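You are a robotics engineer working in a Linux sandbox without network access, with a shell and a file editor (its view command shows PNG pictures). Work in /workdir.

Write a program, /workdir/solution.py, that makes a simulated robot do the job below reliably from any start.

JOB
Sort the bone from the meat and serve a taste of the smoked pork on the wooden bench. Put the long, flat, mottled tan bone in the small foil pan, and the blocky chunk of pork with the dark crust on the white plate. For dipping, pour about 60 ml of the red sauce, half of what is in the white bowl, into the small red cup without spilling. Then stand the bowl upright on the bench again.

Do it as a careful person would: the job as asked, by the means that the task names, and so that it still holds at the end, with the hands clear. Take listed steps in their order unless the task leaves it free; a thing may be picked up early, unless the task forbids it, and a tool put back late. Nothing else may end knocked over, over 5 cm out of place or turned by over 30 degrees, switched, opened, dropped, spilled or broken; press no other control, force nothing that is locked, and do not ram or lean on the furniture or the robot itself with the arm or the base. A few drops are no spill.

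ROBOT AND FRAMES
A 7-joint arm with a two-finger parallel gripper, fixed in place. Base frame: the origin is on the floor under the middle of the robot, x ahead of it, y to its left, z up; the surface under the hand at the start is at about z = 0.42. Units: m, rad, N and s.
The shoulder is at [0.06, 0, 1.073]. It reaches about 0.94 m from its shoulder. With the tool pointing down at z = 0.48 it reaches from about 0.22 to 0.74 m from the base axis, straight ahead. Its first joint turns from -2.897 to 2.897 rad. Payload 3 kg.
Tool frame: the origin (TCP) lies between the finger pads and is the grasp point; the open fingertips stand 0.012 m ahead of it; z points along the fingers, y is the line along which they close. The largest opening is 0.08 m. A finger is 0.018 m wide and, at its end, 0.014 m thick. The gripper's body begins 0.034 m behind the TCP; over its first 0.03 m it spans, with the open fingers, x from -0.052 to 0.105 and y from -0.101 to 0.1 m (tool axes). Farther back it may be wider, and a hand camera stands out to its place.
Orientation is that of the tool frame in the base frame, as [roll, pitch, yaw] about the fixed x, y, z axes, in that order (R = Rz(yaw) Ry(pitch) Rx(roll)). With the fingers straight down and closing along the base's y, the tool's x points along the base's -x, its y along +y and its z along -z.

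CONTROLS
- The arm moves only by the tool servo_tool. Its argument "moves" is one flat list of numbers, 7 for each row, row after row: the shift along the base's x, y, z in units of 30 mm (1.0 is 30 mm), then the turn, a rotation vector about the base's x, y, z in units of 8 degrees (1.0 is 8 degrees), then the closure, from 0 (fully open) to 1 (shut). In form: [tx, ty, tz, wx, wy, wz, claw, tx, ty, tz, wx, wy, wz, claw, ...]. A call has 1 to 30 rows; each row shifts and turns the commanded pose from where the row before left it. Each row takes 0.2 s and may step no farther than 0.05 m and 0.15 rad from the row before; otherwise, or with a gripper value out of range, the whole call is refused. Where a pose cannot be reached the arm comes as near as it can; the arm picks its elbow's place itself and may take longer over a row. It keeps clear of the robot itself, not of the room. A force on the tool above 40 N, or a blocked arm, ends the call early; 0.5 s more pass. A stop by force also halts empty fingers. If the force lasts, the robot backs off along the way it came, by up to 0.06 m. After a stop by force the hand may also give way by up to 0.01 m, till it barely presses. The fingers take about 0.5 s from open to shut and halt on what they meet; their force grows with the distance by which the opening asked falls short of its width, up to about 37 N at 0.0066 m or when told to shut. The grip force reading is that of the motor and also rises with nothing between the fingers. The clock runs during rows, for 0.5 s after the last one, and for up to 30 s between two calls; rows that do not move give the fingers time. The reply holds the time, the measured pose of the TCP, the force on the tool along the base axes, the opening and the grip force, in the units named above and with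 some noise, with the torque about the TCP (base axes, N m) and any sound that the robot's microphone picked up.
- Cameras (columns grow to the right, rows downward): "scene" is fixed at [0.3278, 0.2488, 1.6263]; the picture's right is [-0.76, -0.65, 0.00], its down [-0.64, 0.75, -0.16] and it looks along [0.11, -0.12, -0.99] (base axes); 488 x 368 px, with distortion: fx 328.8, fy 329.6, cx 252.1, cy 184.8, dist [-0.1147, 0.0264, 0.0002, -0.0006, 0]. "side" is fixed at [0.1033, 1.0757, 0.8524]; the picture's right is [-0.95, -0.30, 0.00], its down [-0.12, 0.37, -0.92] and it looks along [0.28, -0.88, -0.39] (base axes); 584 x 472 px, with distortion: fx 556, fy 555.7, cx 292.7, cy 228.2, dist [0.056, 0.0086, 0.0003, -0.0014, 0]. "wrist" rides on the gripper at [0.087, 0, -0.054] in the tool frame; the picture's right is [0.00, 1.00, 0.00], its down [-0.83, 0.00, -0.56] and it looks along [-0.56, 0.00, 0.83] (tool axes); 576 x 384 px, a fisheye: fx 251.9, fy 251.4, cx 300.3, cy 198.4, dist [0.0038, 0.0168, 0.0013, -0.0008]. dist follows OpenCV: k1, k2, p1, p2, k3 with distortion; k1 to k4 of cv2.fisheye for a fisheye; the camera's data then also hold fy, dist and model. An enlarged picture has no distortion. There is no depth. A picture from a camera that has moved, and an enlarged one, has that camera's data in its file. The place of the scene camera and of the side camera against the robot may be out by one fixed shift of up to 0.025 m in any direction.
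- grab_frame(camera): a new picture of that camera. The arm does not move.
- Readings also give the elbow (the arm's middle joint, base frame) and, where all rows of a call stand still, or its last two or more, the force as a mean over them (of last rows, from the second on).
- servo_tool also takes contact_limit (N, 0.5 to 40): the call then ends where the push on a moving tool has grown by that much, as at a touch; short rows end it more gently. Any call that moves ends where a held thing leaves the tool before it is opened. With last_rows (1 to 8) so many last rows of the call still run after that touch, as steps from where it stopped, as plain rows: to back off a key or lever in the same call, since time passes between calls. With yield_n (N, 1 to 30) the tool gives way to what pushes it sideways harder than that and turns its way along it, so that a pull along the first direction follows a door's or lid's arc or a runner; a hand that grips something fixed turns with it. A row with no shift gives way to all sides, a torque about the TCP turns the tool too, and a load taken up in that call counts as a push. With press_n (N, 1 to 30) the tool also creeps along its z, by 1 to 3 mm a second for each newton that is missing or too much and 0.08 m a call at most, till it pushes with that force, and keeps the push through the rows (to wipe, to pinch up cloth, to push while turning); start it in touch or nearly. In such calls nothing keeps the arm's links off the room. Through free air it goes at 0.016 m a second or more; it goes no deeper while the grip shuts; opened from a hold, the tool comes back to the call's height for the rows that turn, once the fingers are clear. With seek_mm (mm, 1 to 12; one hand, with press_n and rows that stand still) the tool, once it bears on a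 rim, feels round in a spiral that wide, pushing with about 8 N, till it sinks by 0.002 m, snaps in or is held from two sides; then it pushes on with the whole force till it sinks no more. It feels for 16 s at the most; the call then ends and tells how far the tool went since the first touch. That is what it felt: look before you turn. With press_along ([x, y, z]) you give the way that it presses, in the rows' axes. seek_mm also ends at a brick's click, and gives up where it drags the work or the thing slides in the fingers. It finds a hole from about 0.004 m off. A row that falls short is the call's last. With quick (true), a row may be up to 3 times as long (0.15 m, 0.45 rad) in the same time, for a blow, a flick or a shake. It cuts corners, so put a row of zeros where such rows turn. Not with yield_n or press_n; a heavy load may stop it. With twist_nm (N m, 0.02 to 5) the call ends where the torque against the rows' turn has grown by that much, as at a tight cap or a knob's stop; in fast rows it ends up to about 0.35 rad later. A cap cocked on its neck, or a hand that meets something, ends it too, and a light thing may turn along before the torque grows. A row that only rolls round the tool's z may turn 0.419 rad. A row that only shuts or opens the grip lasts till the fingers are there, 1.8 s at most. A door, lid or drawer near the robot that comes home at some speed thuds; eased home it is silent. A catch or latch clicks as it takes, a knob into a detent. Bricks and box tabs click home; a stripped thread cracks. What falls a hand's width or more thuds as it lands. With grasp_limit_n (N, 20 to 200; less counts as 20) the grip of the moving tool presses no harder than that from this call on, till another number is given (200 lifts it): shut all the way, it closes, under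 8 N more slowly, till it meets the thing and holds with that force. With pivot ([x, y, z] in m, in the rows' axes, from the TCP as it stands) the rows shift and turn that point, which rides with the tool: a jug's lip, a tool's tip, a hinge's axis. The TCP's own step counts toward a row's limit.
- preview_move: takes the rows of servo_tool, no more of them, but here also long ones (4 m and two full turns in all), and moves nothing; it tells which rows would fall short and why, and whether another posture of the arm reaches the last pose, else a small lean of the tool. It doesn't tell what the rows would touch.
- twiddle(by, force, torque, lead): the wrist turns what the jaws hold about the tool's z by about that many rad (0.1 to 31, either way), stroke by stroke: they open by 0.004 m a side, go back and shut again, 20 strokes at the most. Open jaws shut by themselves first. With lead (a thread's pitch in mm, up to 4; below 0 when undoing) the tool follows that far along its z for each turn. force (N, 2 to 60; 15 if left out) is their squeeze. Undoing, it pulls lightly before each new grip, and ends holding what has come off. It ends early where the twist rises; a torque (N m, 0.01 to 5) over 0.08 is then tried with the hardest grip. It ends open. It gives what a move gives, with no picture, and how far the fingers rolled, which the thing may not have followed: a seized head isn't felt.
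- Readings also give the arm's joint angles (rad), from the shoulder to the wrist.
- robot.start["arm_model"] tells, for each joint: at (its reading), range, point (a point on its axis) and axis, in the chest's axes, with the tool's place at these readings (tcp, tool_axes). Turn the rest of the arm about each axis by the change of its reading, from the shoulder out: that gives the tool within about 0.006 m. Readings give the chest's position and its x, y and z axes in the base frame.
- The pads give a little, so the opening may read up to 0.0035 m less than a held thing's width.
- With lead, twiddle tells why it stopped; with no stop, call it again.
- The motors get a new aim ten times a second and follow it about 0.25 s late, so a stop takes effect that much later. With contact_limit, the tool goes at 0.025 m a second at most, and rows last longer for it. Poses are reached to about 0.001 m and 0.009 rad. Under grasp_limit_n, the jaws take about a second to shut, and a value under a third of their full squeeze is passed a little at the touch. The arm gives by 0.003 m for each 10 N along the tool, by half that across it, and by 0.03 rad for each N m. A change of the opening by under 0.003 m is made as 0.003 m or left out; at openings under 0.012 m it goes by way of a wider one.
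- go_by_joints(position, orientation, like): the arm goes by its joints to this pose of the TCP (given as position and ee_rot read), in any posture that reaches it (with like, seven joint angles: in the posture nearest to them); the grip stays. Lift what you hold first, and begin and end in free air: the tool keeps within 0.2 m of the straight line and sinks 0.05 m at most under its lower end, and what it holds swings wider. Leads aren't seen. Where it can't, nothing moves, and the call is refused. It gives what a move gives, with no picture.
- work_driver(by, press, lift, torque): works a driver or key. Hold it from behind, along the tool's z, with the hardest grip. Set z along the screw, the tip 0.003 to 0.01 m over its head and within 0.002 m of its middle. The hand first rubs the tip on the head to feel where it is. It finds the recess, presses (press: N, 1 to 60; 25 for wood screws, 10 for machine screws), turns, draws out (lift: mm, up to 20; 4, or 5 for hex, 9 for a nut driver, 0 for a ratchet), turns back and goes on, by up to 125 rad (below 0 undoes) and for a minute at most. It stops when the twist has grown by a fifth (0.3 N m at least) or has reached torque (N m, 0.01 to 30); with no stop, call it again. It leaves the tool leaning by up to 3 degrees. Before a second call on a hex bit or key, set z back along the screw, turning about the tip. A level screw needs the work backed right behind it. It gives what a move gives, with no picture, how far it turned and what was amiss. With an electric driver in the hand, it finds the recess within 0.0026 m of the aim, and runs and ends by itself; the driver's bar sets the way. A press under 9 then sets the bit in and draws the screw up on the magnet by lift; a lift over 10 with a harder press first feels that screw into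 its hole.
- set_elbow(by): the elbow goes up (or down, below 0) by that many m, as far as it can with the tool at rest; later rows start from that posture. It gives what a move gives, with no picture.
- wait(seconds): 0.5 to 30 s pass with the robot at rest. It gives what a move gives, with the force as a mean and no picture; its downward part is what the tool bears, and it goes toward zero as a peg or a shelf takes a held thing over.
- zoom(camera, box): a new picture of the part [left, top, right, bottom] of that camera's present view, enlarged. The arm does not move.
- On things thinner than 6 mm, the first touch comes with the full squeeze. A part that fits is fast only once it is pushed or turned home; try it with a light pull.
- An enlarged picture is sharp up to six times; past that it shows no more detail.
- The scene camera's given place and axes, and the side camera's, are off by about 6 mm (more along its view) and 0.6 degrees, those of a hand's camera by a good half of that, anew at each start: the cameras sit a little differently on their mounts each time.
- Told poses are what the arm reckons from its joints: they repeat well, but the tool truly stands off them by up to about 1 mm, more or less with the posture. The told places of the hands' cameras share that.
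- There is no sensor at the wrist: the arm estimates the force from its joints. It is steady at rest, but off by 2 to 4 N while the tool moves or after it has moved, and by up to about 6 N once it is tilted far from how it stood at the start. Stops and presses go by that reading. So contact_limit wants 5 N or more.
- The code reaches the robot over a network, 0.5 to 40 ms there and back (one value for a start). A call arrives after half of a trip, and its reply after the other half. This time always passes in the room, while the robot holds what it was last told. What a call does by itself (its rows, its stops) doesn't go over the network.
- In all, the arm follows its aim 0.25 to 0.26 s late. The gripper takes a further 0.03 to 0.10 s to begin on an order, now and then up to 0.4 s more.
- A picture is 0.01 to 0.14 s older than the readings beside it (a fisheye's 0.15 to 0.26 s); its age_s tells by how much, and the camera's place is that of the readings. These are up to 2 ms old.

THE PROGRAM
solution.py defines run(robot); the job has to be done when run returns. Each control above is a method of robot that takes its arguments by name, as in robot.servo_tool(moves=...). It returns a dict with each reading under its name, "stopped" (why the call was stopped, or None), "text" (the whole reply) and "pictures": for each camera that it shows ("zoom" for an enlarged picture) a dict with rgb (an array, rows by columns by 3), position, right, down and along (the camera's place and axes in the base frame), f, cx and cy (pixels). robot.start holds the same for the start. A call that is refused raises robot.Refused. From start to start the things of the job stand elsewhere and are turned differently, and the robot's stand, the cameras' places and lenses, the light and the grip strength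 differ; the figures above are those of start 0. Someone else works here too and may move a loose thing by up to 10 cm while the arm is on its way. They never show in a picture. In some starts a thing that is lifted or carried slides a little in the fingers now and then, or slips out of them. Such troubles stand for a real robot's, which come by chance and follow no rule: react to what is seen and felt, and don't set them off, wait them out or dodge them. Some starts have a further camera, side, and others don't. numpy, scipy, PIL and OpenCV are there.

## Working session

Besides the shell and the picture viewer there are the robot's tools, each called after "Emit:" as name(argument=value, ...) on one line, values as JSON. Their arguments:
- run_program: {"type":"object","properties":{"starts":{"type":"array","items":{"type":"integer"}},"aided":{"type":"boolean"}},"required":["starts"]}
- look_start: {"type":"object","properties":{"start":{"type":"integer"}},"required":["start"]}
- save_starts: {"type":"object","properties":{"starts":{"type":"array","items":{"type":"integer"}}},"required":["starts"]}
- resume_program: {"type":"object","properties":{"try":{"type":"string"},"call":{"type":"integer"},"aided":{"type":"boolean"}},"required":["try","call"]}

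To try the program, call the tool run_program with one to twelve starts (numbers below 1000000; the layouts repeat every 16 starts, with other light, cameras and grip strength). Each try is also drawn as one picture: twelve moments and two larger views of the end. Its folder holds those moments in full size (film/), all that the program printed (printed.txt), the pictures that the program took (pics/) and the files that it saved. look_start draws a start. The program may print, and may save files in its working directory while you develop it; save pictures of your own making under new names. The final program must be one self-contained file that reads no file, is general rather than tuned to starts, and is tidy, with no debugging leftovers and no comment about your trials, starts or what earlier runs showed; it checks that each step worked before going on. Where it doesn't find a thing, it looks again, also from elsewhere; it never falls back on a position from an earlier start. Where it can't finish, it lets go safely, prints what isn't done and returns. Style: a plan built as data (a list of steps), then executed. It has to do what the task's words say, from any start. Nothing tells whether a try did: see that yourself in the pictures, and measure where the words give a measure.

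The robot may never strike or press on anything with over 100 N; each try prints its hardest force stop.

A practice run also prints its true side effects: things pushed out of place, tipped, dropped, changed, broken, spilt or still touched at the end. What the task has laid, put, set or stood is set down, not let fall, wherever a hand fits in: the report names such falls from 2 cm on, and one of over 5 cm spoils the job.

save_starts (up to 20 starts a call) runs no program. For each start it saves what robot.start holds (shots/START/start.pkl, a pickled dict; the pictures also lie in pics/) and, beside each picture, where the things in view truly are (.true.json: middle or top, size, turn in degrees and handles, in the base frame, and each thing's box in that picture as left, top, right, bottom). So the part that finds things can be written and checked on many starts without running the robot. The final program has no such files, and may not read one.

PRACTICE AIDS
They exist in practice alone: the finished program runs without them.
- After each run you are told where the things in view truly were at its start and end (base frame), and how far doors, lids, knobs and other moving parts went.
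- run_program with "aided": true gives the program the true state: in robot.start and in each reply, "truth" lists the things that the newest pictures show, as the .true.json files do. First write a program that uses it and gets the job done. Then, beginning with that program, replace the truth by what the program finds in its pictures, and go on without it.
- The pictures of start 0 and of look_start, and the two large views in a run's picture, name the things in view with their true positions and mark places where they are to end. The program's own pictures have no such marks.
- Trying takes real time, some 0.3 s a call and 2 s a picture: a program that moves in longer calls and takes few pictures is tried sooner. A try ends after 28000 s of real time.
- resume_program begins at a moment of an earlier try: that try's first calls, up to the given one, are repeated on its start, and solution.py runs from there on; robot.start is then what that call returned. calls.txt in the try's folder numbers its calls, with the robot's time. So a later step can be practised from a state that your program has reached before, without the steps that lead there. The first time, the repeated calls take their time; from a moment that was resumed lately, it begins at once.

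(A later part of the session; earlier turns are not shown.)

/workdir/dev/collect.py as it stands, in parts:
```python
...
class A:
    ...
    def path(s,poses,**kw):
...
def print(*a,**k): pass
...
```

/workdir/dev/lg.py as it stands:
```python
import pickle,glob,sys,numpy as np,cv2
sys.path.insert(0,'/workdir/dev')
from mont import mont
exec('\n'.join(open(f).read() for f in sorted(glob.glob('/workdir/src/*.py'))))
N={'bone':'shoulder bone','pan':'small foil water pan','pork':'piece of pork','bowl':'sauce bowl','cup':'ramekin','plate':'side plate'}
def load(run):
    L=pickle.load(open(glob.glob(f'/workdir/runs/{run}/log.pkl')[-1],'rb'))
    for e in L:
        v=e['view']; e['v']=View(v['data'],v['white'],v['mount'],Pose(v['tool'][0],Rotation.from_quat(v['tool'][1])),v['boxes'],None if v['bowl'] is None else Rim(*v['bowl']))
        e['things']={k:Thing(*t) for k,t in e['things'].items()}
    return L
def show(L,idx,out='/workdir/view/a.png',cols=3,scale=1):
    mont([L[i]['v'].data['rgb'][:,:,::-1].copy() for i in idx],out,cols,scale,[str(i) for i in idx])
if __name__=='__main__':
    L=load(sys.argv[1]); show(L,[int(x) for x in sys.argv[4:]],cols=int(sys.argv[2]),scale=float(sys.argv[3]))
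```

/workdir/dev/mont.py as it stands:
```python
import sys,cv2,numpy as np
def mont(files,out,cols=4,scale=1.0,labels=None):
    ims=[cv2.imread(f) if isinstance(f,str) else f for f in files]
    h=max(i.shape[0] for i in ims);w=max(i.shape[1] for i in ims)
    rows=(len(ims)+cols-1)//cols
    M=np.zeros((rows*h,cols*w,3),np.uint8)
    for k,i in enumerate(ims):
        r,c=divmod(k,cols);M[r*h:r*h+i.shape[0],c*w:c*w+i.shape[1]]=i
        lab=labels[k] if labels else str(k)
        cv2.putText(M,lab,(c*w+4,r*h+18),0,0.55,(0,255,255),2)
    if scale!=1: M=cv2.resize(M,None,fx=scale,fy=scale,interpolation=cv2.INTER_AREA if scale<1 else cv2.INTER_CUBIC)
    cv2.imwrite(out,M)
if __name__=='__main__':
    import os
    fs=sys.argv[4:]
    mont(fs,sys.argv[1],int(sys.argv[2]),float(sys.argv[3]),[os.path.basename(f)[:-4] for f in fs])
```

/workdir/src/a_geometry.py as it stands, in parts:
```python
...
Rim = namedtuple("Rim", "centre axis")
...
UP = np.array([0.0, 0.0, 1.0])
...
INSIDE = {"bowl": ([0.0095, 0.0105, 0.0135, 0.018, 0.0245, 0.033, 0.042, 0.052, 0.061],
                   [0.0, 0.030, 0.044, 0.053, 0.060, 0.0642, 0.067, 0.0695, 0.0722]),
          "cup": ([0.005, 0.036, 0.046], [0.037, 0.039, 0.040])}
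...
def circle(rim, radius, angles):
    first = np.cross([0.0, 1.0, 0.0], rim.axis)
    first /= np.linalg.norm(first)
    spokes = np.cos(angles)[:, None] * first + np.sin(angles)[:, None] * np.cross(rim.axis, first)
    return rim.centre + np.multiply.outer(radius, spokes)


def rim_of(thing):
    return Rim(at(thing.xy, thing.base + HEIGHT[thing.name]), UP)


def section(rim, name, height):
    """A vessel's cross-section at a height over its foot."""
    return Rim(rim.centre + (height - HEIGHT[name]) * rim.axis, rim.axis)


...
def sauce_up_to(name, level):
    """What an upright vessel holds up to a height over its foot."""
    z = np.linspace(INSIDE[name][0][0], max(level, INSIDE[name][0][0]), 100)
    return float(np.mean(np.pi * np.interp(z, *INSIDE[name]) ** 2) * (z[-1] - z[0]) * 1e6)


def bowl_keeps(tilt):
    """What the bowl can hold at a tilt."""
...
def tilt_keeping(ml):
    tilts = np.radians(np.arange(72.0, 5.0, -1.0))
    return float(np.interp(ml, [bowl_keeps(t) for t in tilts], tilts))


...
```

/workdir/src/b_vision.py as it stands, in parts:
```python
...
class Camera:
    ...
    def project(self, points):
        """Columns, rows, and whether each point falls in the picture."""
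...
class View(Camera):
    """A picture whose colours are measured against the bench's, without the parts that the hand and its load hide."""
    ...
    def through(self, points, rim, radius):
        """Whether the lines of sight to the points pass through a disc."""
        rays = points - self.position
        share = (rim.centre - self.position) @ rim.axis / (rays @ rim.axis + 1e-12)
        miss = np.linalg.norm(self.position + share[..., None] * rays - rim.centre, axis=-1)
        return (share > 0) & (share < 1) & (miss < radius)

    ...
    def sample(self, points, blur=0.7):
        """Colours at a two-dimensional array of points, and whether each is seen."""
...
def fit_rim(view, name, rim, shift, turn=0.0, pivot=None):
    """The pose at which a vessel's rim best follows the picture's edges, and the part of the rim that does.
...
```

View /workdir/view/a.png

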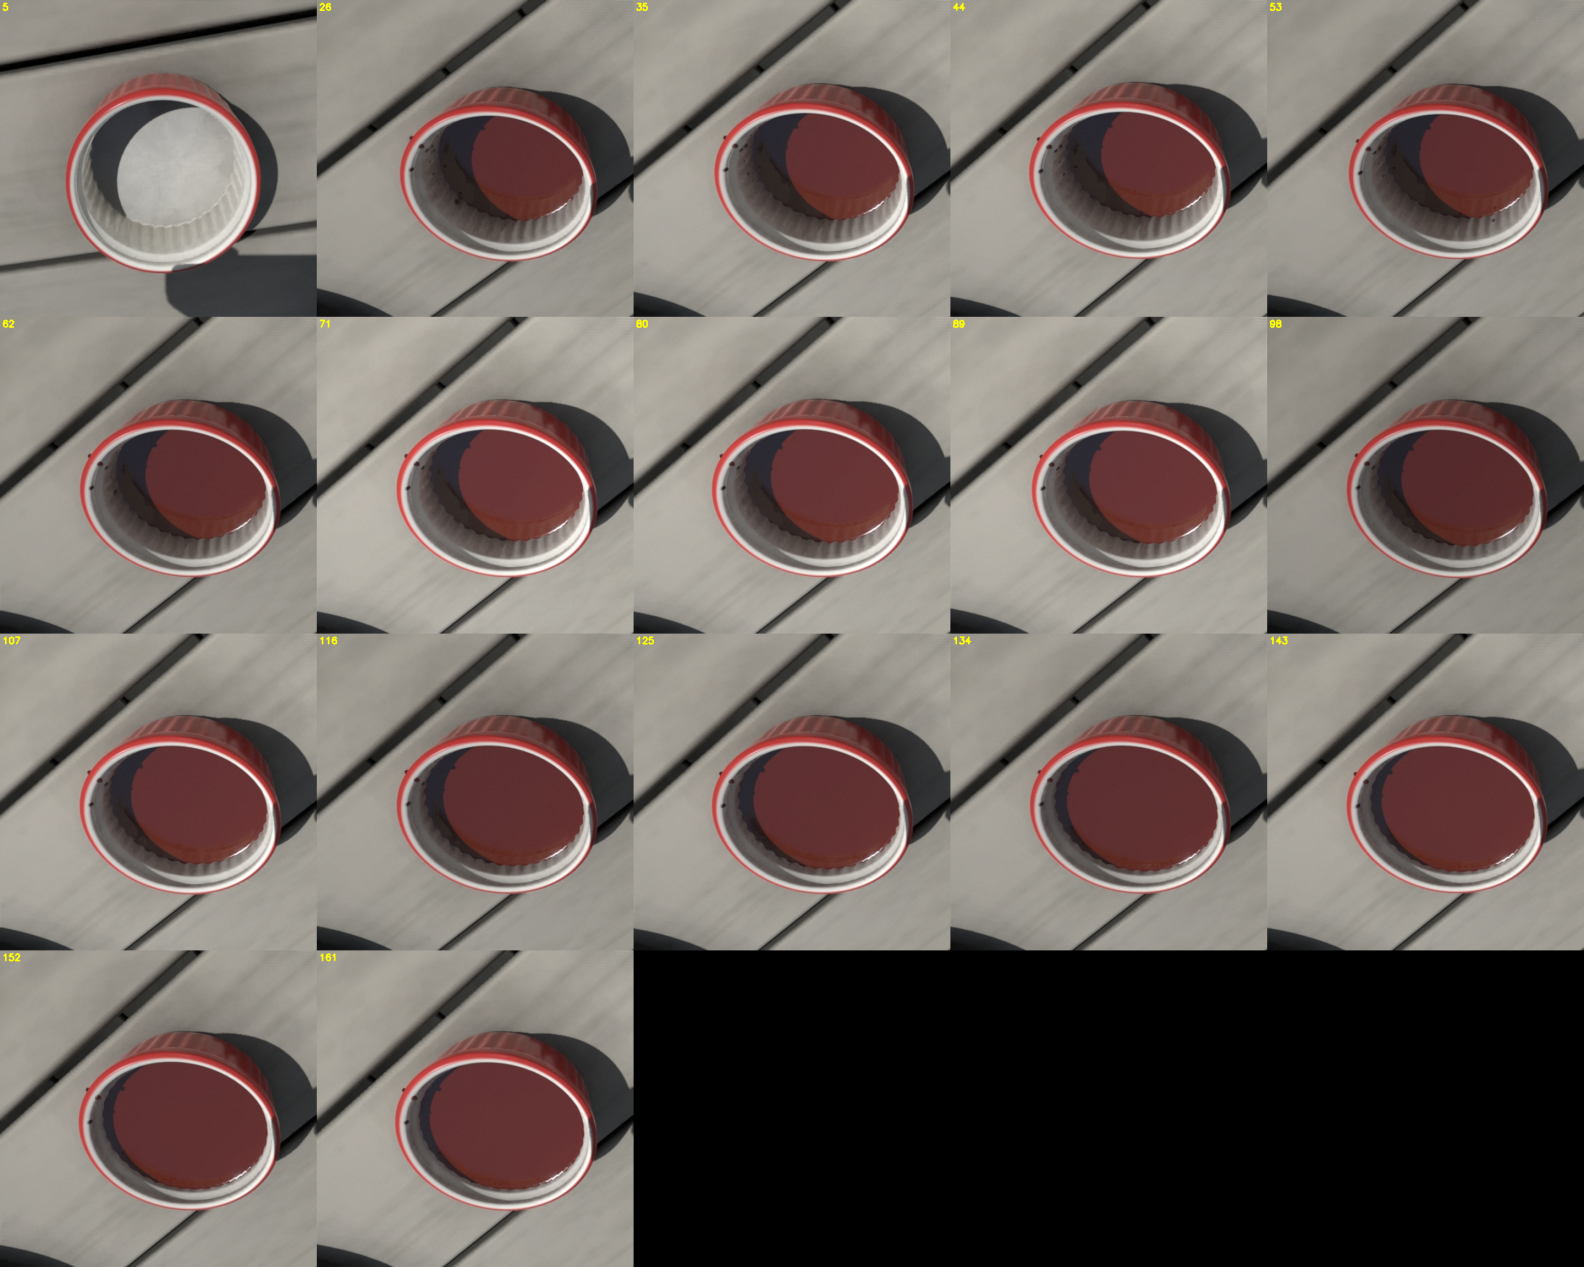

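```bash
cd /workdir && cat > dev/unw.py <<'E'
import sys;sys.path.insert(0,'dev')
from lg import *
L=load('008_start18')
def unwrap(v,rim,name,rad,levels,half=2.0):
    u=rim.centre-v.position; b=np.arctan2(u[1],u[0]); an=np.linspace(-half,half,400)+b
    P=np.array([circle(section(rim,name,z),rad(z),an) for z in levels])
    c,r,_=v.project(P)
    im=cv2.remap(v.data['rgb'],c.astype(np.float32),r.astype(np.float32),cv2.INTER_LINEAR)[:,:,::-1]
    im=(255*(im/255.)**.6).astype(np.uint8)
    for z in np.arange(0,.06,.005):
        k=np.argmin(abs(levels-z)); im[k,::8]=(0,255,0) if round(z*1000)%10==0 else (255,200,0)
    return im[::-1].copy()
if __name__=='__main__':
  ims=[];lab=[]
  for i in [5,7,9,26, 35, 44, 53, 62, 71, 80, 89, 98, 107, 116, 125, 134, 143, 152, 161]:
    v=L[i]['v']; rim,q=fit_rim(v,'cup',rim_of(L[i]['things']['cup']),[.002,.002,.005])
    ims.append(unwrap(v,rim,'cup',lambda z:.039,np.arange(0,.046,.0002))); lab.append(f"{i} {L[i]['step']}")
  mont(ims,'view/a.png',4,1,lab)
E
python3 dev/unw.py; grep -n "TILT" runs/008_start18/log.txt; grep -n "rim\[" runs/008_start18/log.txt | sed -n 1,60p
```

```text
67:  69.7 TILT 32 34.642882493261645
85:  95.9 TILT 34 34.05888215308941
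105: 122.1 TILT 35 34.85343357980138
125: 149.1 TILT 36 35.89428453388269
139: 176.5 TILT 38 38.49311057727779
153: 204.6 TILT 40 40.45049313637996
171: 233.8 TILT 42 42.04801304097316
189: 263.5 TILT 42 41.819370139095874
208: 294.6 TILT 44 44.151651406917026
227: 326.7 TILT 46 46.29431460512203
245: 360.2 TILT 50 50.114732984426176
264: 395.8 TILT 55 55.12592719397191
281: 435.8 TILT 62 63.47030085402202
298: 478.4 TILT 70 70.65544267278278
315: 524.7 TILT 78 78.0137135368147
332: 575.2 TILT 86 85.6897980524298
17:  24.4 rim[5] cup [ 0.4961 -0.068   0.4597] moved [ 5.1 -0.  -6.3] tilt 0.0 (was 0.0) q1.00 ([0.492, -0.07, 0.443], 0)
20:  27.4 rim[7] cup [ 0.4955 -0.0719  0.46  ] moved [ 3.5 -2.9 -6. ] tilt 0.0 (was 0.0) q1.00 ([0.492, -0.07, 0.443], 0)
23:  32.4 rim[9] cup [ 0.4935 -0.0653  0.46  ] moved [ 3.5  2.7 -6. ] tilt 0.0 (was 0.0) q1.00 ([0.492, -0.07, 0.443], 0)
33:  38.9 rim[12] bowl [0.3528 0.138  0.4809] moved [-0.2 -0.  -0.1] tilt 0.0 (was 0.0) q0.62 ([0.354, 0.138, 0.451], 0)
49:  52.3 rim[17] bowl [0.3454 0.1332 0.4997] moved [-4.8 -3.1 -3. ] tilt 5.5 (was 1.4) q0.77 ([0.348, 0.131, 0.468], 5)
50:  52.3 rim[17] bowl [0.3454 0.1333 0.4994] moved [-4.8 -2.9 -3.3] tilt 5.4 (was 1.4) q0.78 ([0.348, 0.131, 0.468], 5)
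51:  52.3 rim[17] bowl [0.3454 0.1338 0.4991] moved [-4.8 -2.4 -3.6] tilt 5.2 (was 1.4) q0.76 ([0.348, 0.131, 0.468], 5)
56:  61.4 rim[18] bowl [ 0.4462 -0.1369  0.5371] moved [-5.4 -0.3 -3.1] tilt 31.2 (was 28.0) q0.78 ([0.439, -0.153, 0.512], 32)
57:  61.4 rim[18] bowl [ 0.4461 -0.137   0.5373] moved [-5.6 -0.3 -2.9] tilt 31.3 (was 28.0) q0.79 ([0.439, -0.153, 0.512], 32)
58:  61.4 rim[18] bowl [ 0.4672 -0.1405  0.5167] moved [ 15.5  -3.8 -23.5] tilt 27.6 (was 28.0) q0.75 ([0.439, -0.153, 0.512], 32)
60:  63.7 rim[19] bowl [ 0.4493 -0.1335  0.5336] moved [-2.9 -0.1 -6.8] tilt 32.8 (was 31.2) q0.79 ([0.439, -0.151, 0.513], 35)
61:  63.7 rim[19] bowl [ 0.4462 -0.1335  0.5379] moved [-6.  -0.1 -2.6] tilt 34.3 (was 31.2) q0.77 ([0.439, -0.151, 0.513], 35)
62:  63.7 rim[19] bowl [ 0.4461 -0.1337  0.5381] moved [-6.1 -0.3 -2.3] tilt 34.4 (was 31.2) q0.79 ([0.439, -0.151, 0.513], 35)
64:  69.7 rim[20] bowl [ 0.4464 -0.133   0.5387] moved [-6.1  0.  -2.3] tilt 35.0 (was 31.9) q0.80 ([0.439, -0.15, 0.514], 35)
65:  69.7 rim[20] bowl [ 0.4463 -0.1331  0.539 ] moved [-6.3 -0.1 -2.1] tilt 35.0 (was 31.9) q0.80 ([0.439, -0.15, 0.514], 35)
66:  69.7 rim[20] bowl [ 0.45   -0.1329  0.5361] moved [-2.5  0.1 -4.9] tilt 34.6 (was 31.9) q0.81 ([0.439, -0.15, 0.514], 35)
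71:  79.6 rim[23] bowl [0.5526 0.0555 0.6158] moved [-3.9 -1.5  1.3] tilt 1.0 (was 0.2) q0.82 ([0.553, 0.053, 0.584], 1)
72:  79.6 rim[26] cup [ 0.4915 -0.07    0.466 ] moved [ 2.5 -3.  -0. ] tilt 0.0 (was 0.0) q1.00 ([0.492, -0.07, 0.443], 0)
76:  86.8 rim[27] bowl [ 0.453  -0.1351  0.5365] moved [ 1.8  1.5 -3.9] tilt 27.0 (was 28.0) q0.82 ([0.445, -0.151, 0.513], 28)
78:  89.9 rim[28] bowl [ 0.4515 -0.1337  0.5422] moved [-1.3 -1.1  3. ] tilt 33.5 (was 33.0) q0.75 ([0.443, -0.15, 0.518], 34)
79:  89.9 rim[28] bowl [ 0.4514 -0.1337  0.5423] moved [-1.4 -1.1  3.1] tilt 33.6 (was 33.0) q0.75 ([0.443, -0.15, 0.518], 34)
80:  89.9 rim[28] bowl [ 0.4509 -0.1337  0.5429] moved [-1.9 -1.1  3.7] tilt 33.8 (was 33.0) q0.77 ([0.443, -0.15, 0.518], 34)
82:  95.9 rim[29] bowl [ 0.4514 -0.1327  0.544 ] moved [-1.4 -1.4  3.5] tilt 34.6 (was 34.1) q0.74 ([0.443, -0.15, 0.52], 35)
83:  95.9 rim[29] bowl [ 0.4506 -0.1326  0.5449] moved [-2.3 -1.2  4.4] tilt 34.9 (was 34.1) q0.78 ([0.443, -0.15, 0.52], 35)
84:  95.9 rim[29] bowl [ 0.4507 -0.1325  0.5446] moved [-2.2 -1.1  4.2] tilt 34.8 (was 34.1) q0.77 ([0.443, -0.15, 0.52], 35)
89: 105.7 rim[32] bowl [0.5521 0.0519 0.6179] moved [-4.5 -4.6  4.3] tilt 1.8 (was 0.2) q0.82 ([0.554, 0.052, 0.585], 1)
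90: 105.7 rim[35] cup [ 0.4916 -0.0701  0.466 ] moved [ 2.6 -3.1  0. ] tilt 0.0 (was 0.0) q1.00 ([0.492, -0.07, 0.443], 0)
94: 112.6 rim[36] bowl [ 0.4557 -0.1324  0.5325] moved [ 3.9  3.3 -7.1] tilt 26.3 (was 27.8) q0.79 ([0.446, -0.148, 0.51], 27)
95: 112.6 rim[36] bowl [ 0.4672 -0.1427  0.5259] moved [ 15.4  -7.  -13.7] tilt 30.5 (was 27.8) q0.65 ([0.446, -0.148, 0.51], 27)
96: 112.6 rim[36] bowl [ 0.4672 -0.1428  0.5261] moved [ 15.4  -7.1 -13.5] tilt 30.4 (was 27.8) q0.65 ([0.446, -0.148, 0.51], 27)
98: 116.1 rim[37] bowl [ 0.4545 -0.131   0.5365] moved [ 1.8  0.6 -4.1] tilt 32.7 (was 34.0) q0.78 ([0.446, -0.147, 0.512], 33)
99: 116.1 rim[37] bowl [ 0.4545 -0.131   0.5365] moved [ 1.8  0.6 -4.1] tilt 32.7 (was 34.0) q0.79 ([0.446, -0.147, 0.512], 33)
100: 116.1 rim[37] bowl [ 0.4545 -0.131   0.5365] moved [ 1.7  0.6 -4.1] tilt 32.7 (was 34.0) q0.77 ([0.446, -0.147, 0.512], 33)
102: 122.1 rim[38] bowl [ 0.4545 -0.1308  0.5375] moved [ 1.2  0.6 -3.6] tilt 33.8 (was 34.9) q0.77 ([0.446, -0.147, 0.513], 34)
103: 122.1 rim[38] bowl [ 0.4549 -0.1312  0.5373] moved [ 1.6  0.2 -3.7] tilt 33.6 (was 34.9) q0.76 ([0.446, -0.147, 0.513], 34)
104: 122.1 rim[38] bowl [ 0.4549 -0.1312  0.5374] moved [ 1.5  0.2 -3.6] tilt 33.6 (was 34.9) q0.77 ([0.446, -0.147, 0.513], 34)
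109: 131.9 rim[41] bowl [0.5545 0.0522 0.6179] moved [ 0.6  0.3 -0.9] tilt 0.7 (was 0.2) q0.87 ([0.556, 0.053, 0.586], 1)
110: 131.9 rim[44] cup [ 0.4915 -0.0702  0.4658] moved [ 2.5 -3.2 -0.2] tilt 0.0 (was 0.0) q1.00 ([0.492, -0.07, 0.443], 0)
114: 138.9 rim[45] bowl [ 0.4541 -0.1336  0.5343] moved [ 2.8  2.4 -5.3] tilt 26.4 (was 28.0) q0.76 ([0.446, -0.149, 0.511], 27)
115: 138.9 rim[45] bowl [ 0.4522 -0.1352  0.5376] moved [ 0.9  0.8 -2. ] tilt 27.3 (was 28.0) q0.75 ([0.446, -0.149, 0.511], 27)
116: 138.9 rim[45] bowl [ 0.4661 -0.1429  0.5275] moved [ 14.8  -6.9 -12.1] tilt 30.4 (was 28.0) q0.64 ([0.446, -0.149, 0.511], 27)
118: 142.8 rim[46] bowl [ 0.4543 -0.1304  0.5379] moved [ 0.8  1.2 -2.9] tilt 33.8 (was 34.8) q0.76 ([0.446, -0.147, 0.514], 34)
119: 142.8 rim[46] bowl [ 0.4533 -0.1306  0.5393] moved [-0.2  1.  -1.5] tilt 34.1 (was 34.8) q0.75 ([0.446, -0.147, 0.514], 34)
120: 142.8 rim[46] bowl [ 0.4536 -0.1304  0.5389] moved [ 0.1  1.1 -2. ] tilt 34.1 (was 34.8) q0.75 ([0.446, -0.147, 0.514], 34)
122: 149.1 rim[47] bowl [ 0.4545 -0.1289  0.5389] moved [ 0.6  1.1 -2.8] tilt 34.8 (was 35.9) q0.78 ([0.446, -0.146, 0.515], 35)
123: 149.1 rim[47] bowl [ 0.4545 -0.1289  0.5389] moved [ 0.6  1.1 -2.8] tilt 34.8 (was 35.9) q0.78 ([0.446, -0.146, 0.515], 35)
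124: 149.1 rim[47] bowl [ 0.4545 -0.1289  0.539 ] moved [ 0.6  1.1 -2.7] tilt 34.9 (was 35.9) q0.78 ([0.446, -0.146, 0.515], 35)
129: 158.8 rim[50] bowl [0.5553 0.0532 0.6172] moved [ 0.8  1.4 -0.6] tilt 0.6 (was 0.3) q0.85 ([0.556, 0.052, 0.586], 1)
130: 158.8 rim[53] cup [ 0.4915 -0.07    0.4659] moved [ 2.5 -3.  -0.1] tilt 0.0 (was 0.0) q1.00 ([0.492, -0.07, 0.443], 0)
134: 165.9 rim[54] bowl [ 0.4534 -0.1345  0.5355] moved [ 2.   1.7 -4.2] tilt 26.5 (was 27.9) q0.81 ([0.445, -0.15, 0.512], 28)
136: 170.7 rim[55] bowl [ 0.4531 -0.13    0.5445] moved [-1.3 -0.7  2.5] tilt 37.3 (was 36.8) q0.80 ([0.444, -0.148, 0.522], 38)
138: 176.5 rim[56] bowl [ 0.4545 -0.1299  0.5432] moved [-0.1 -0.2  1.1] tilt 38.5 (was 38.2) q0.82 ([0.446, -0.148, 0.52], 39)
143: 186.4 rim[59] bowl [0.5544 0.0534 0.6167] moved [-0.8 -0.2  0.4] tilt 0.6 (was 0.1) q0.85 ([0.555, 0.052, 0.585], 0)
144: 186.4 rim[62] cup [ 0.4916 -0.0701  0.4659] moved [ 2.6 -3.1 -0.1] tilt 0.0 (was 0.0) q1.00 ([0.492, -0.07, 0.443], 0)
148: 193.4 rim[63] bowl [ 0.4545 -0.1343  0.5354] moved [ 2.3  1.6 -4.4] tilt 26.7 (was 28.0) q0.83 ([0.446, -0.15, 0.512], 28)
150: 198.9 rim[64] bowl [ 0.4544 -0.1291  0.5449] moved [-0.8 -1.2  2.7] tilt 39.1 (was 38.6) q0.82 ([0.445, -0.148, 0.523], 40)
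152: 204.6 rim[65] bowl [ 0.4548 -0.1278  0.5443] moved [-0.5  0.2  1. ] tilt 40.5 (was 40.1) q0.83 ([0.445, -0.147, 0.522], 41)
157: 214.6 rim[68] bowl [0.5546 0.0531 0.6164] moved [-0.8 -0.6  1.1] tilt 0.4 (was 0.4) q0.85 ([0.555, 0.052, 0.585], 0)
158: 214.6 rim[71] cup [ 0.4916 -0.0701  0.4659] moved [ 2.6 -3.1 -0.1] tilt 0.0 (was 0.0) q1.00 ([0.492, -0.07, 0.443], 0)
162: 221.6 rim[72] bowl [ 0.454  -0.1341  0.5356] moved [ 1.8  1.6 -4.3] tilt 26.8 (was 28.1) q0.81 ([0.445, -0.15, 0.512], 28)
```

View /workdir/view/a.png

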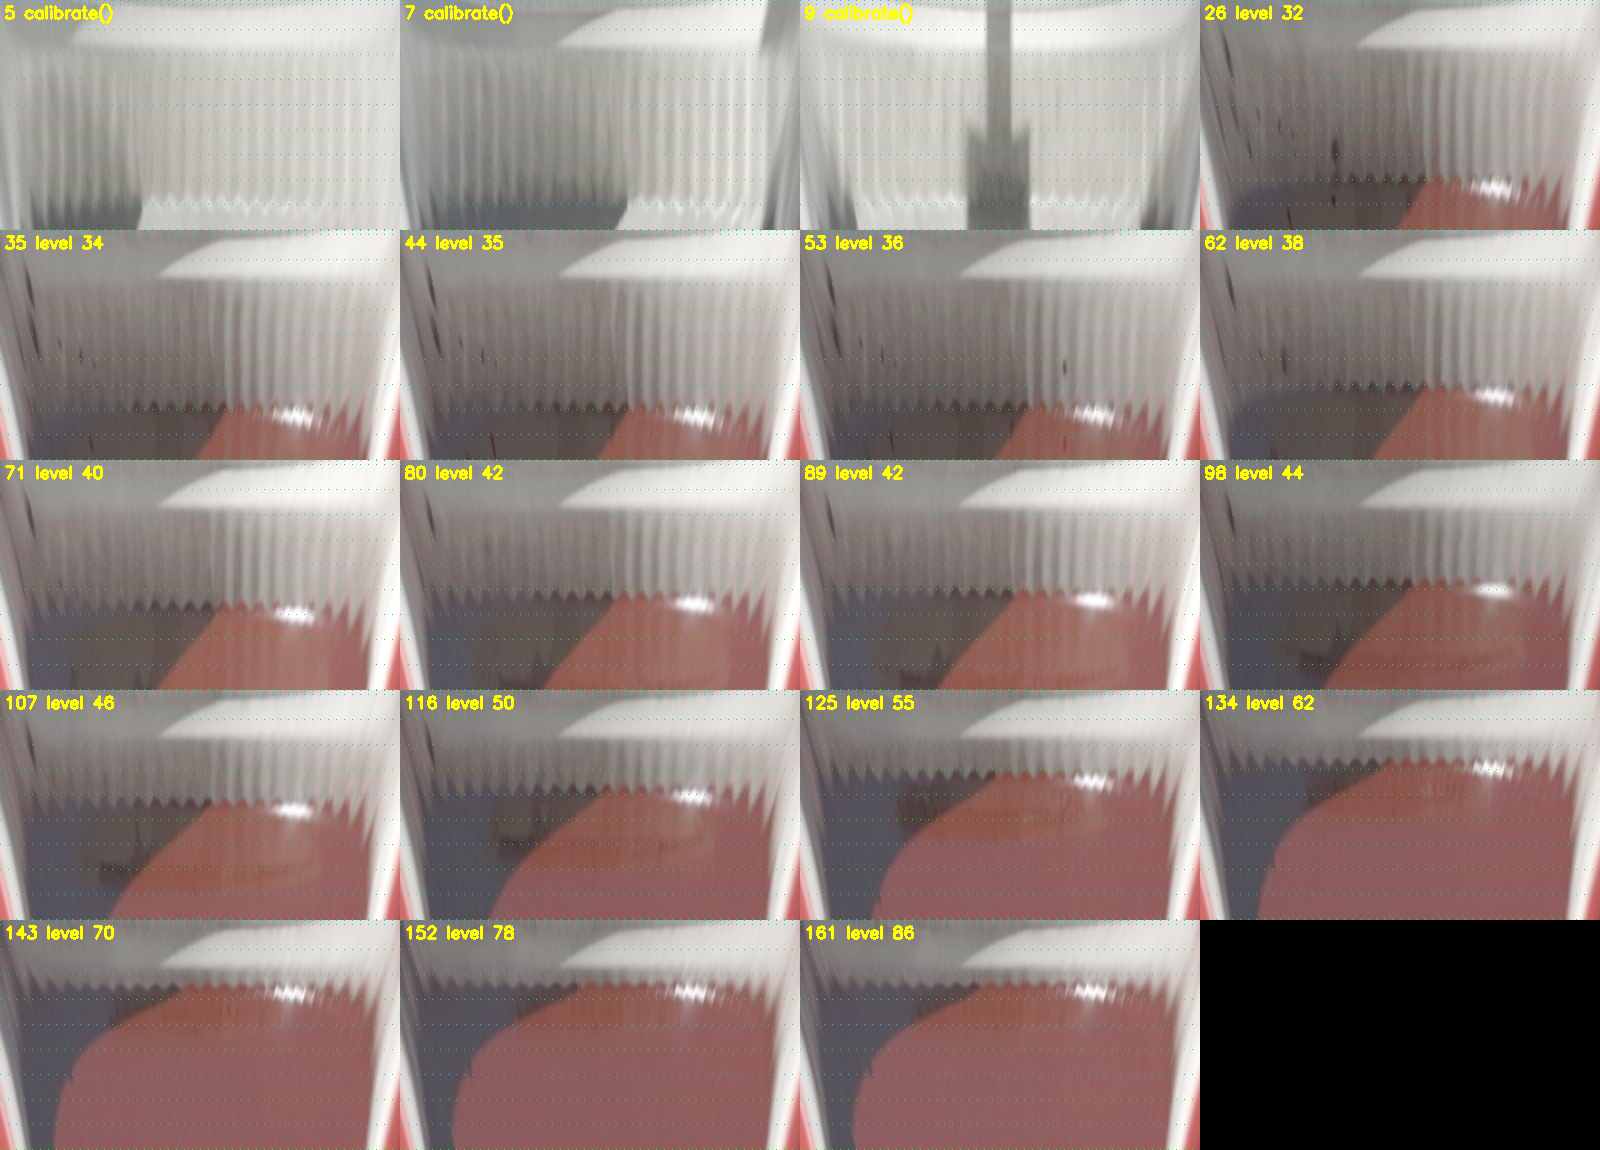

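```bash
cd /workdir && python3 dev/lg.py 008_start18 3 0.95 17 18 20 21 23 24 65 66 74 75 11 12
```

```text
(no output)
```

View /workdir/view/a.png

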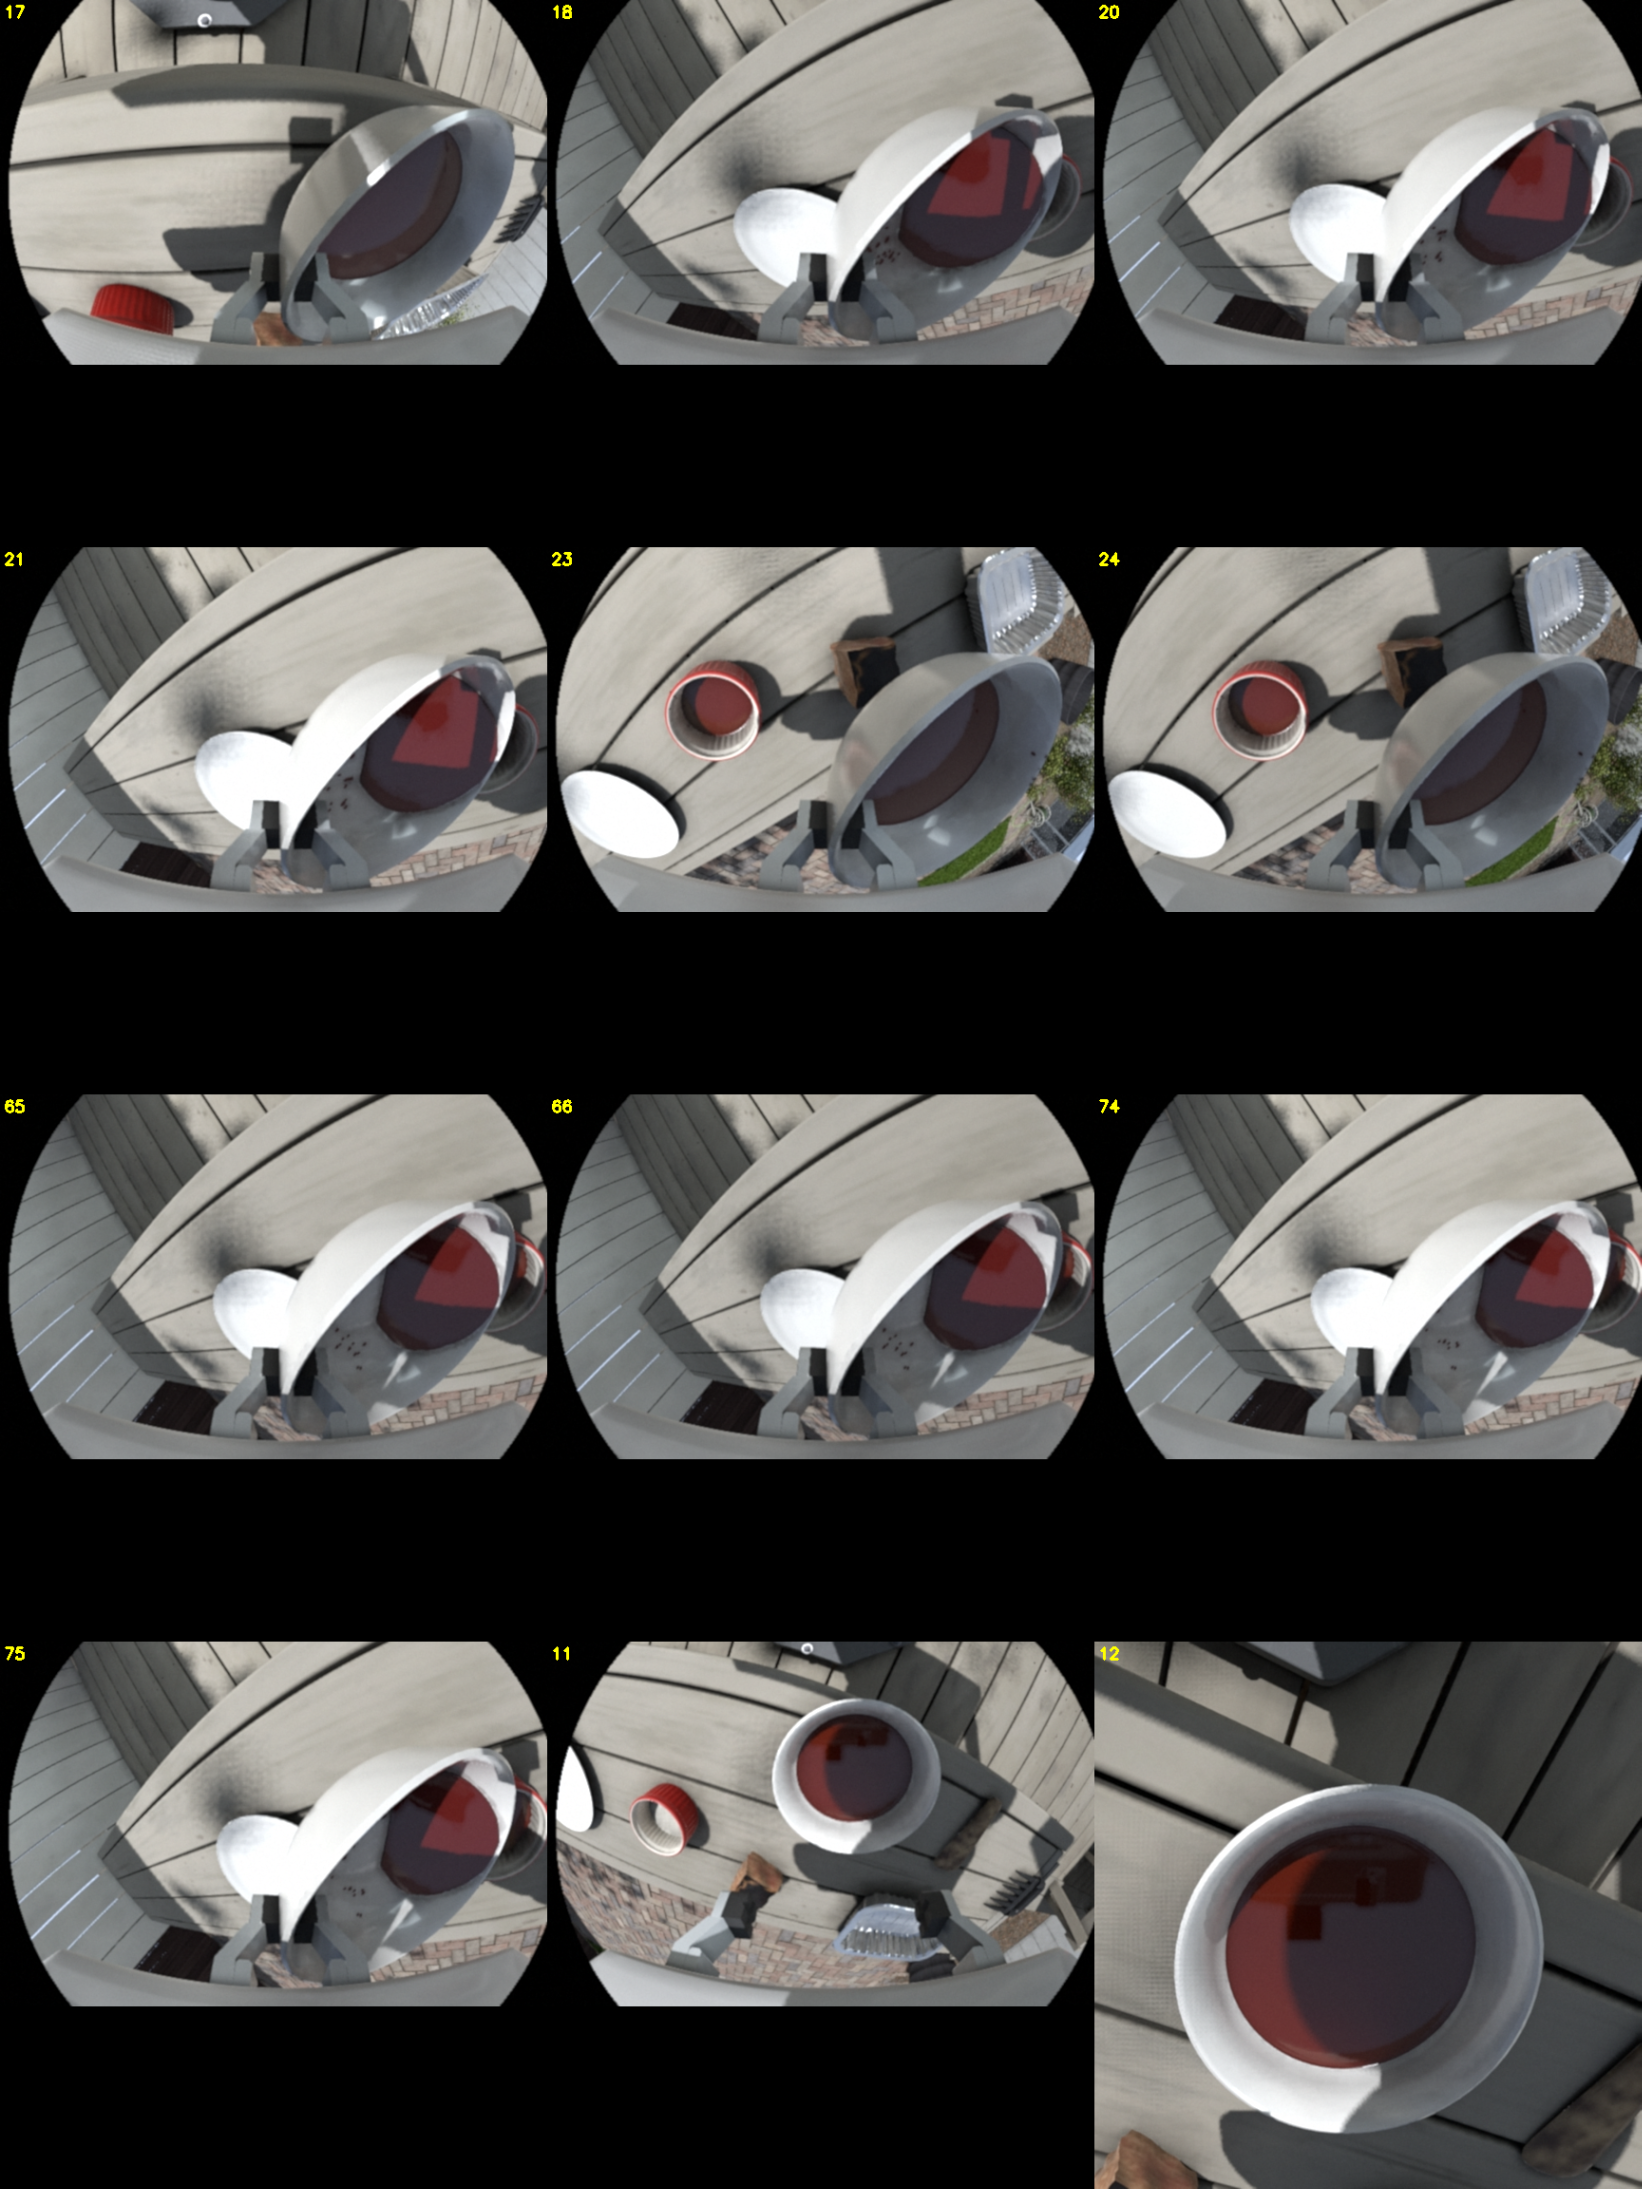

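```bash
cd /workdir && python3 - <<'E'
import sys;sys.path.insert(0,'dev')
from lg import *
L=load('008_start18')
ims=[]
for i in (22,25,76,79):
    v=L[i]['v']; im=v.data['rgb'][:,:,::-1].copy(); print(i,im.shape,v.data['f'],v.data.get('model'))
    ims.append(im)
mont(ims,'view/a.png',2,1.4,['22','25','76','79'])
E
```

```text
22 (576, 576, 3) 215.8 None
25 (576, 576, 3) 211.6 None
76 (576, 576, 3) 211.0 None
79 (576, 576, 3) 209.7 None
```

View /workdir/view/a.png

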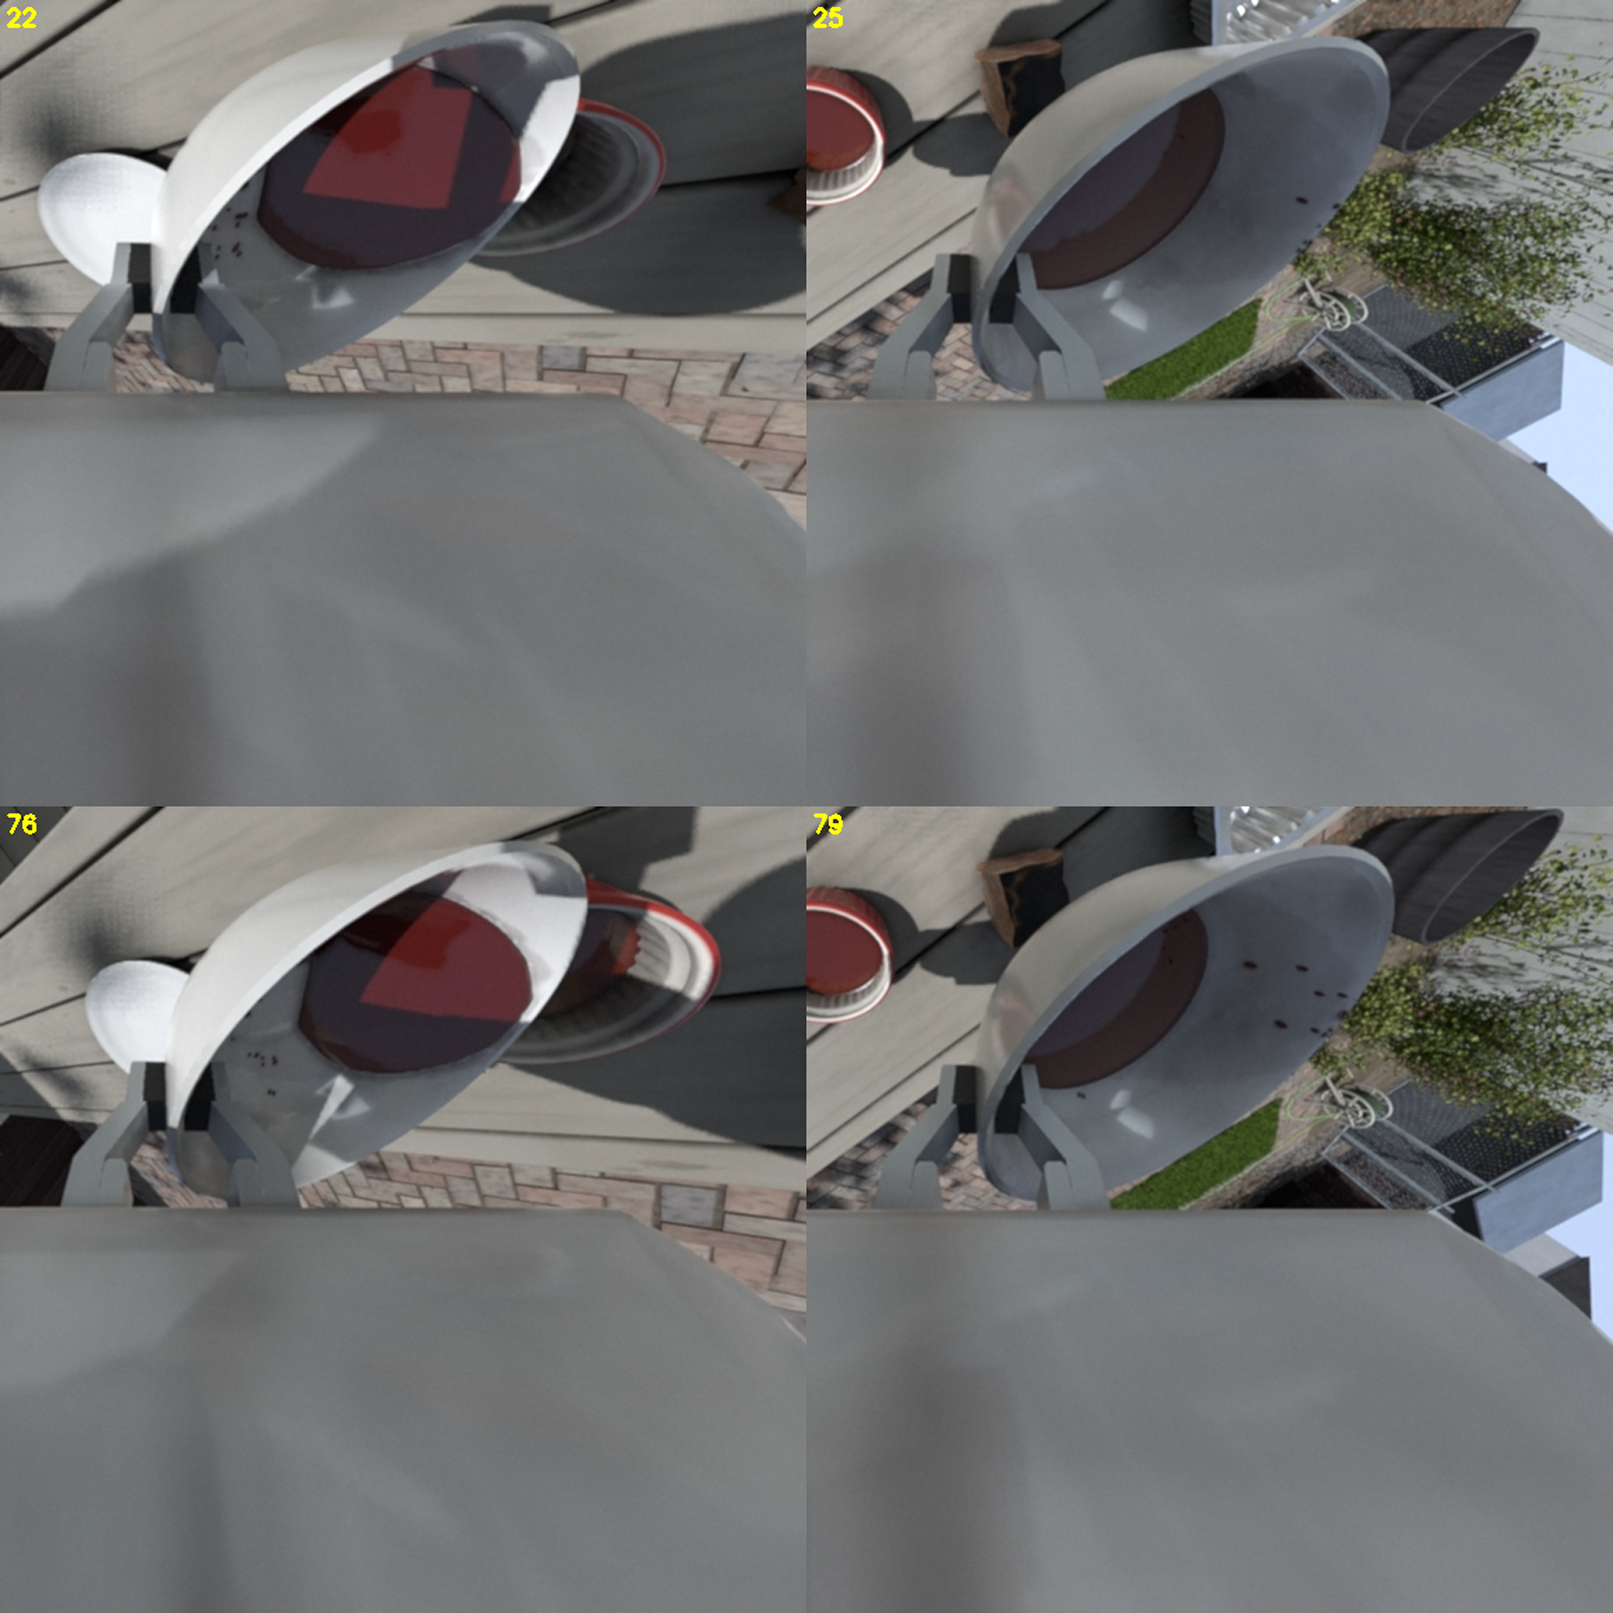

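```bash
cd /workdir && python3 - <<'E'
import sys;sys.path.insert(0,'dev')
import lg
from lg import *
from scipy.optimize import least_squares
T=np.array([35,39,40.8,42.3,44.5,46.5,50.5,55.5,64,71]); lev=np.array([10.5,14.6,16.6,19.2,21.5,23.5,26,28.6,31,32])
K=120-120*(lev-6.2)/26.1
print(np.round(K)); print([round(bowl_keeps(np.radians(t))) for t in T], np.degrees(tilt_keeping(120)), sauce_up_to('bowl',.0253))
def prof(x):
    z0,p,q,fl=x; u=np.array([0,.015,.06,.14,.26,.42,.6,.8,1]); z=z0+u*(.061-z0)
    r=(.0722-fl*(.061-z))*(1-(1-u)**p)**(1/q)
    return list(z),list(r)
def res(x):
    INSIDE['bowl']=prof(x)
    return [(bowl_keeps(np.radians(t))-k)/3 for t,k in zip(T,K)]+[(sauce_up_to('bowl',.0253)-120)/3,(np.interp(.0253,*INSIDE['bowl'])-.0586)/.0007]
s=least_squares(res,[.007,2.5,3,.2],x_scale=[.001,.5,.5,.05]); print(s.x,np.round(s.fun,1)); print(np.round(np.array(prof(s.x))*1e3,1)); print(np.degrees(tilt_keeping(120)),np.degrees(tilt_keeping(60)))
L=load('008_start18')
# sauce edge (r,z) from in-hand level pictures
from lev import fit
for i in (12,17,23,32,59,68,77,95,104,113,122,131):
    v=L[i]['v']; bare=View(v.data,v.white,L[i]['view']['mount'],v.tool,v.boxes)
    rim=v.bowl if v.bowl is not None else rim_of(L[i]['things']['bowl'])
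    rim,q=fit_rim(bare,'bowl',rim,.003,.05 if i>12 else 0,v.tool.p)
    best=[]
    an=np.linspace(0,6.283,200)
    for z in np.arange(.004,.034,.0004):
        c=section(rim,'bowl',z).centre; R=np.arange(.03,.066,.0003)
        P=circle(Rim(c,UP),R,an); col,s=bare.sample(P,.8); s&=bare.through(P,rim,.071)
        p=col[...,2]-(col[...,0]-col[...,1]); g=np.clip(p[6:]-p[:-6],-.6,.6); s=s[6:]&s[:-6]
        sc=(g*s).sum(1)/np.maximum(s.sum(1),40); k=np.argmax(sc); best.append((sc[k],z*1e3,R[k+3]*1e3))
    print(i,L[i]['step'],round(q,2),np.round(max(best),2))
E
```

```text
[100.  81.  72.  60.  50.  40.  29.  17.   6.   1.]
[96, 72, 62, 56, 47, 40, 28, 16, 5, 1] 31.757642543401563 121.41414375838713
[ 0.00495267  1.51960087  2.04718839 -0.31227501] [ 1.1 -1.4 -1.6 -0.1  0.2  0.7  0.3  0.6  0.5  0.5  0.3  0.1]
[[ 5.   5.8  8.3 12.8 19.5 28.5 38.6 49.8 61. ]
 [ 0.  14.1 27.3 40.2 52.2 62.2 68.9 72.4 72.2]]
32.906191002009294 42.26493967369691
12 take_bowl() 0.62 [ 0.6 24.4 59.1]
17 take_bowl() 0.76 [ 0.29 28.4  57.3 ]
23 level 32 0.83 [ 0.36 22.   58.2 ]
32 level 34 0.82 [ 0.29 20.4  59.7 ]
59 level 38 0.86 [ 0.37 20.   55.5 ]
68 level 40 0.87 [ 0.35 18.4  54.3 ]
77 level 42 0.88 [ 0.35 17.2  53.7 ]
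95 level 44 0.79 [ 0.29 14.4  53.7 ]
104 level 46 0.86 [ 0.29 13.6  51.6 ]
113 level 50 0.85 [ 0.32 12.   47.7 ]
122 level 55 0.83 [ 0.42 10.4  41.1 ]
131 level 62 0.82 [ 0.2  4.  34.2]<stdin>:10: RuntimeWarning: divide by zero encountered in power
<stdin>:10: RuntimeWarning: invalid value encountered in power
<string>:188: RuntimeWarning: invalid value encountered in divide
```

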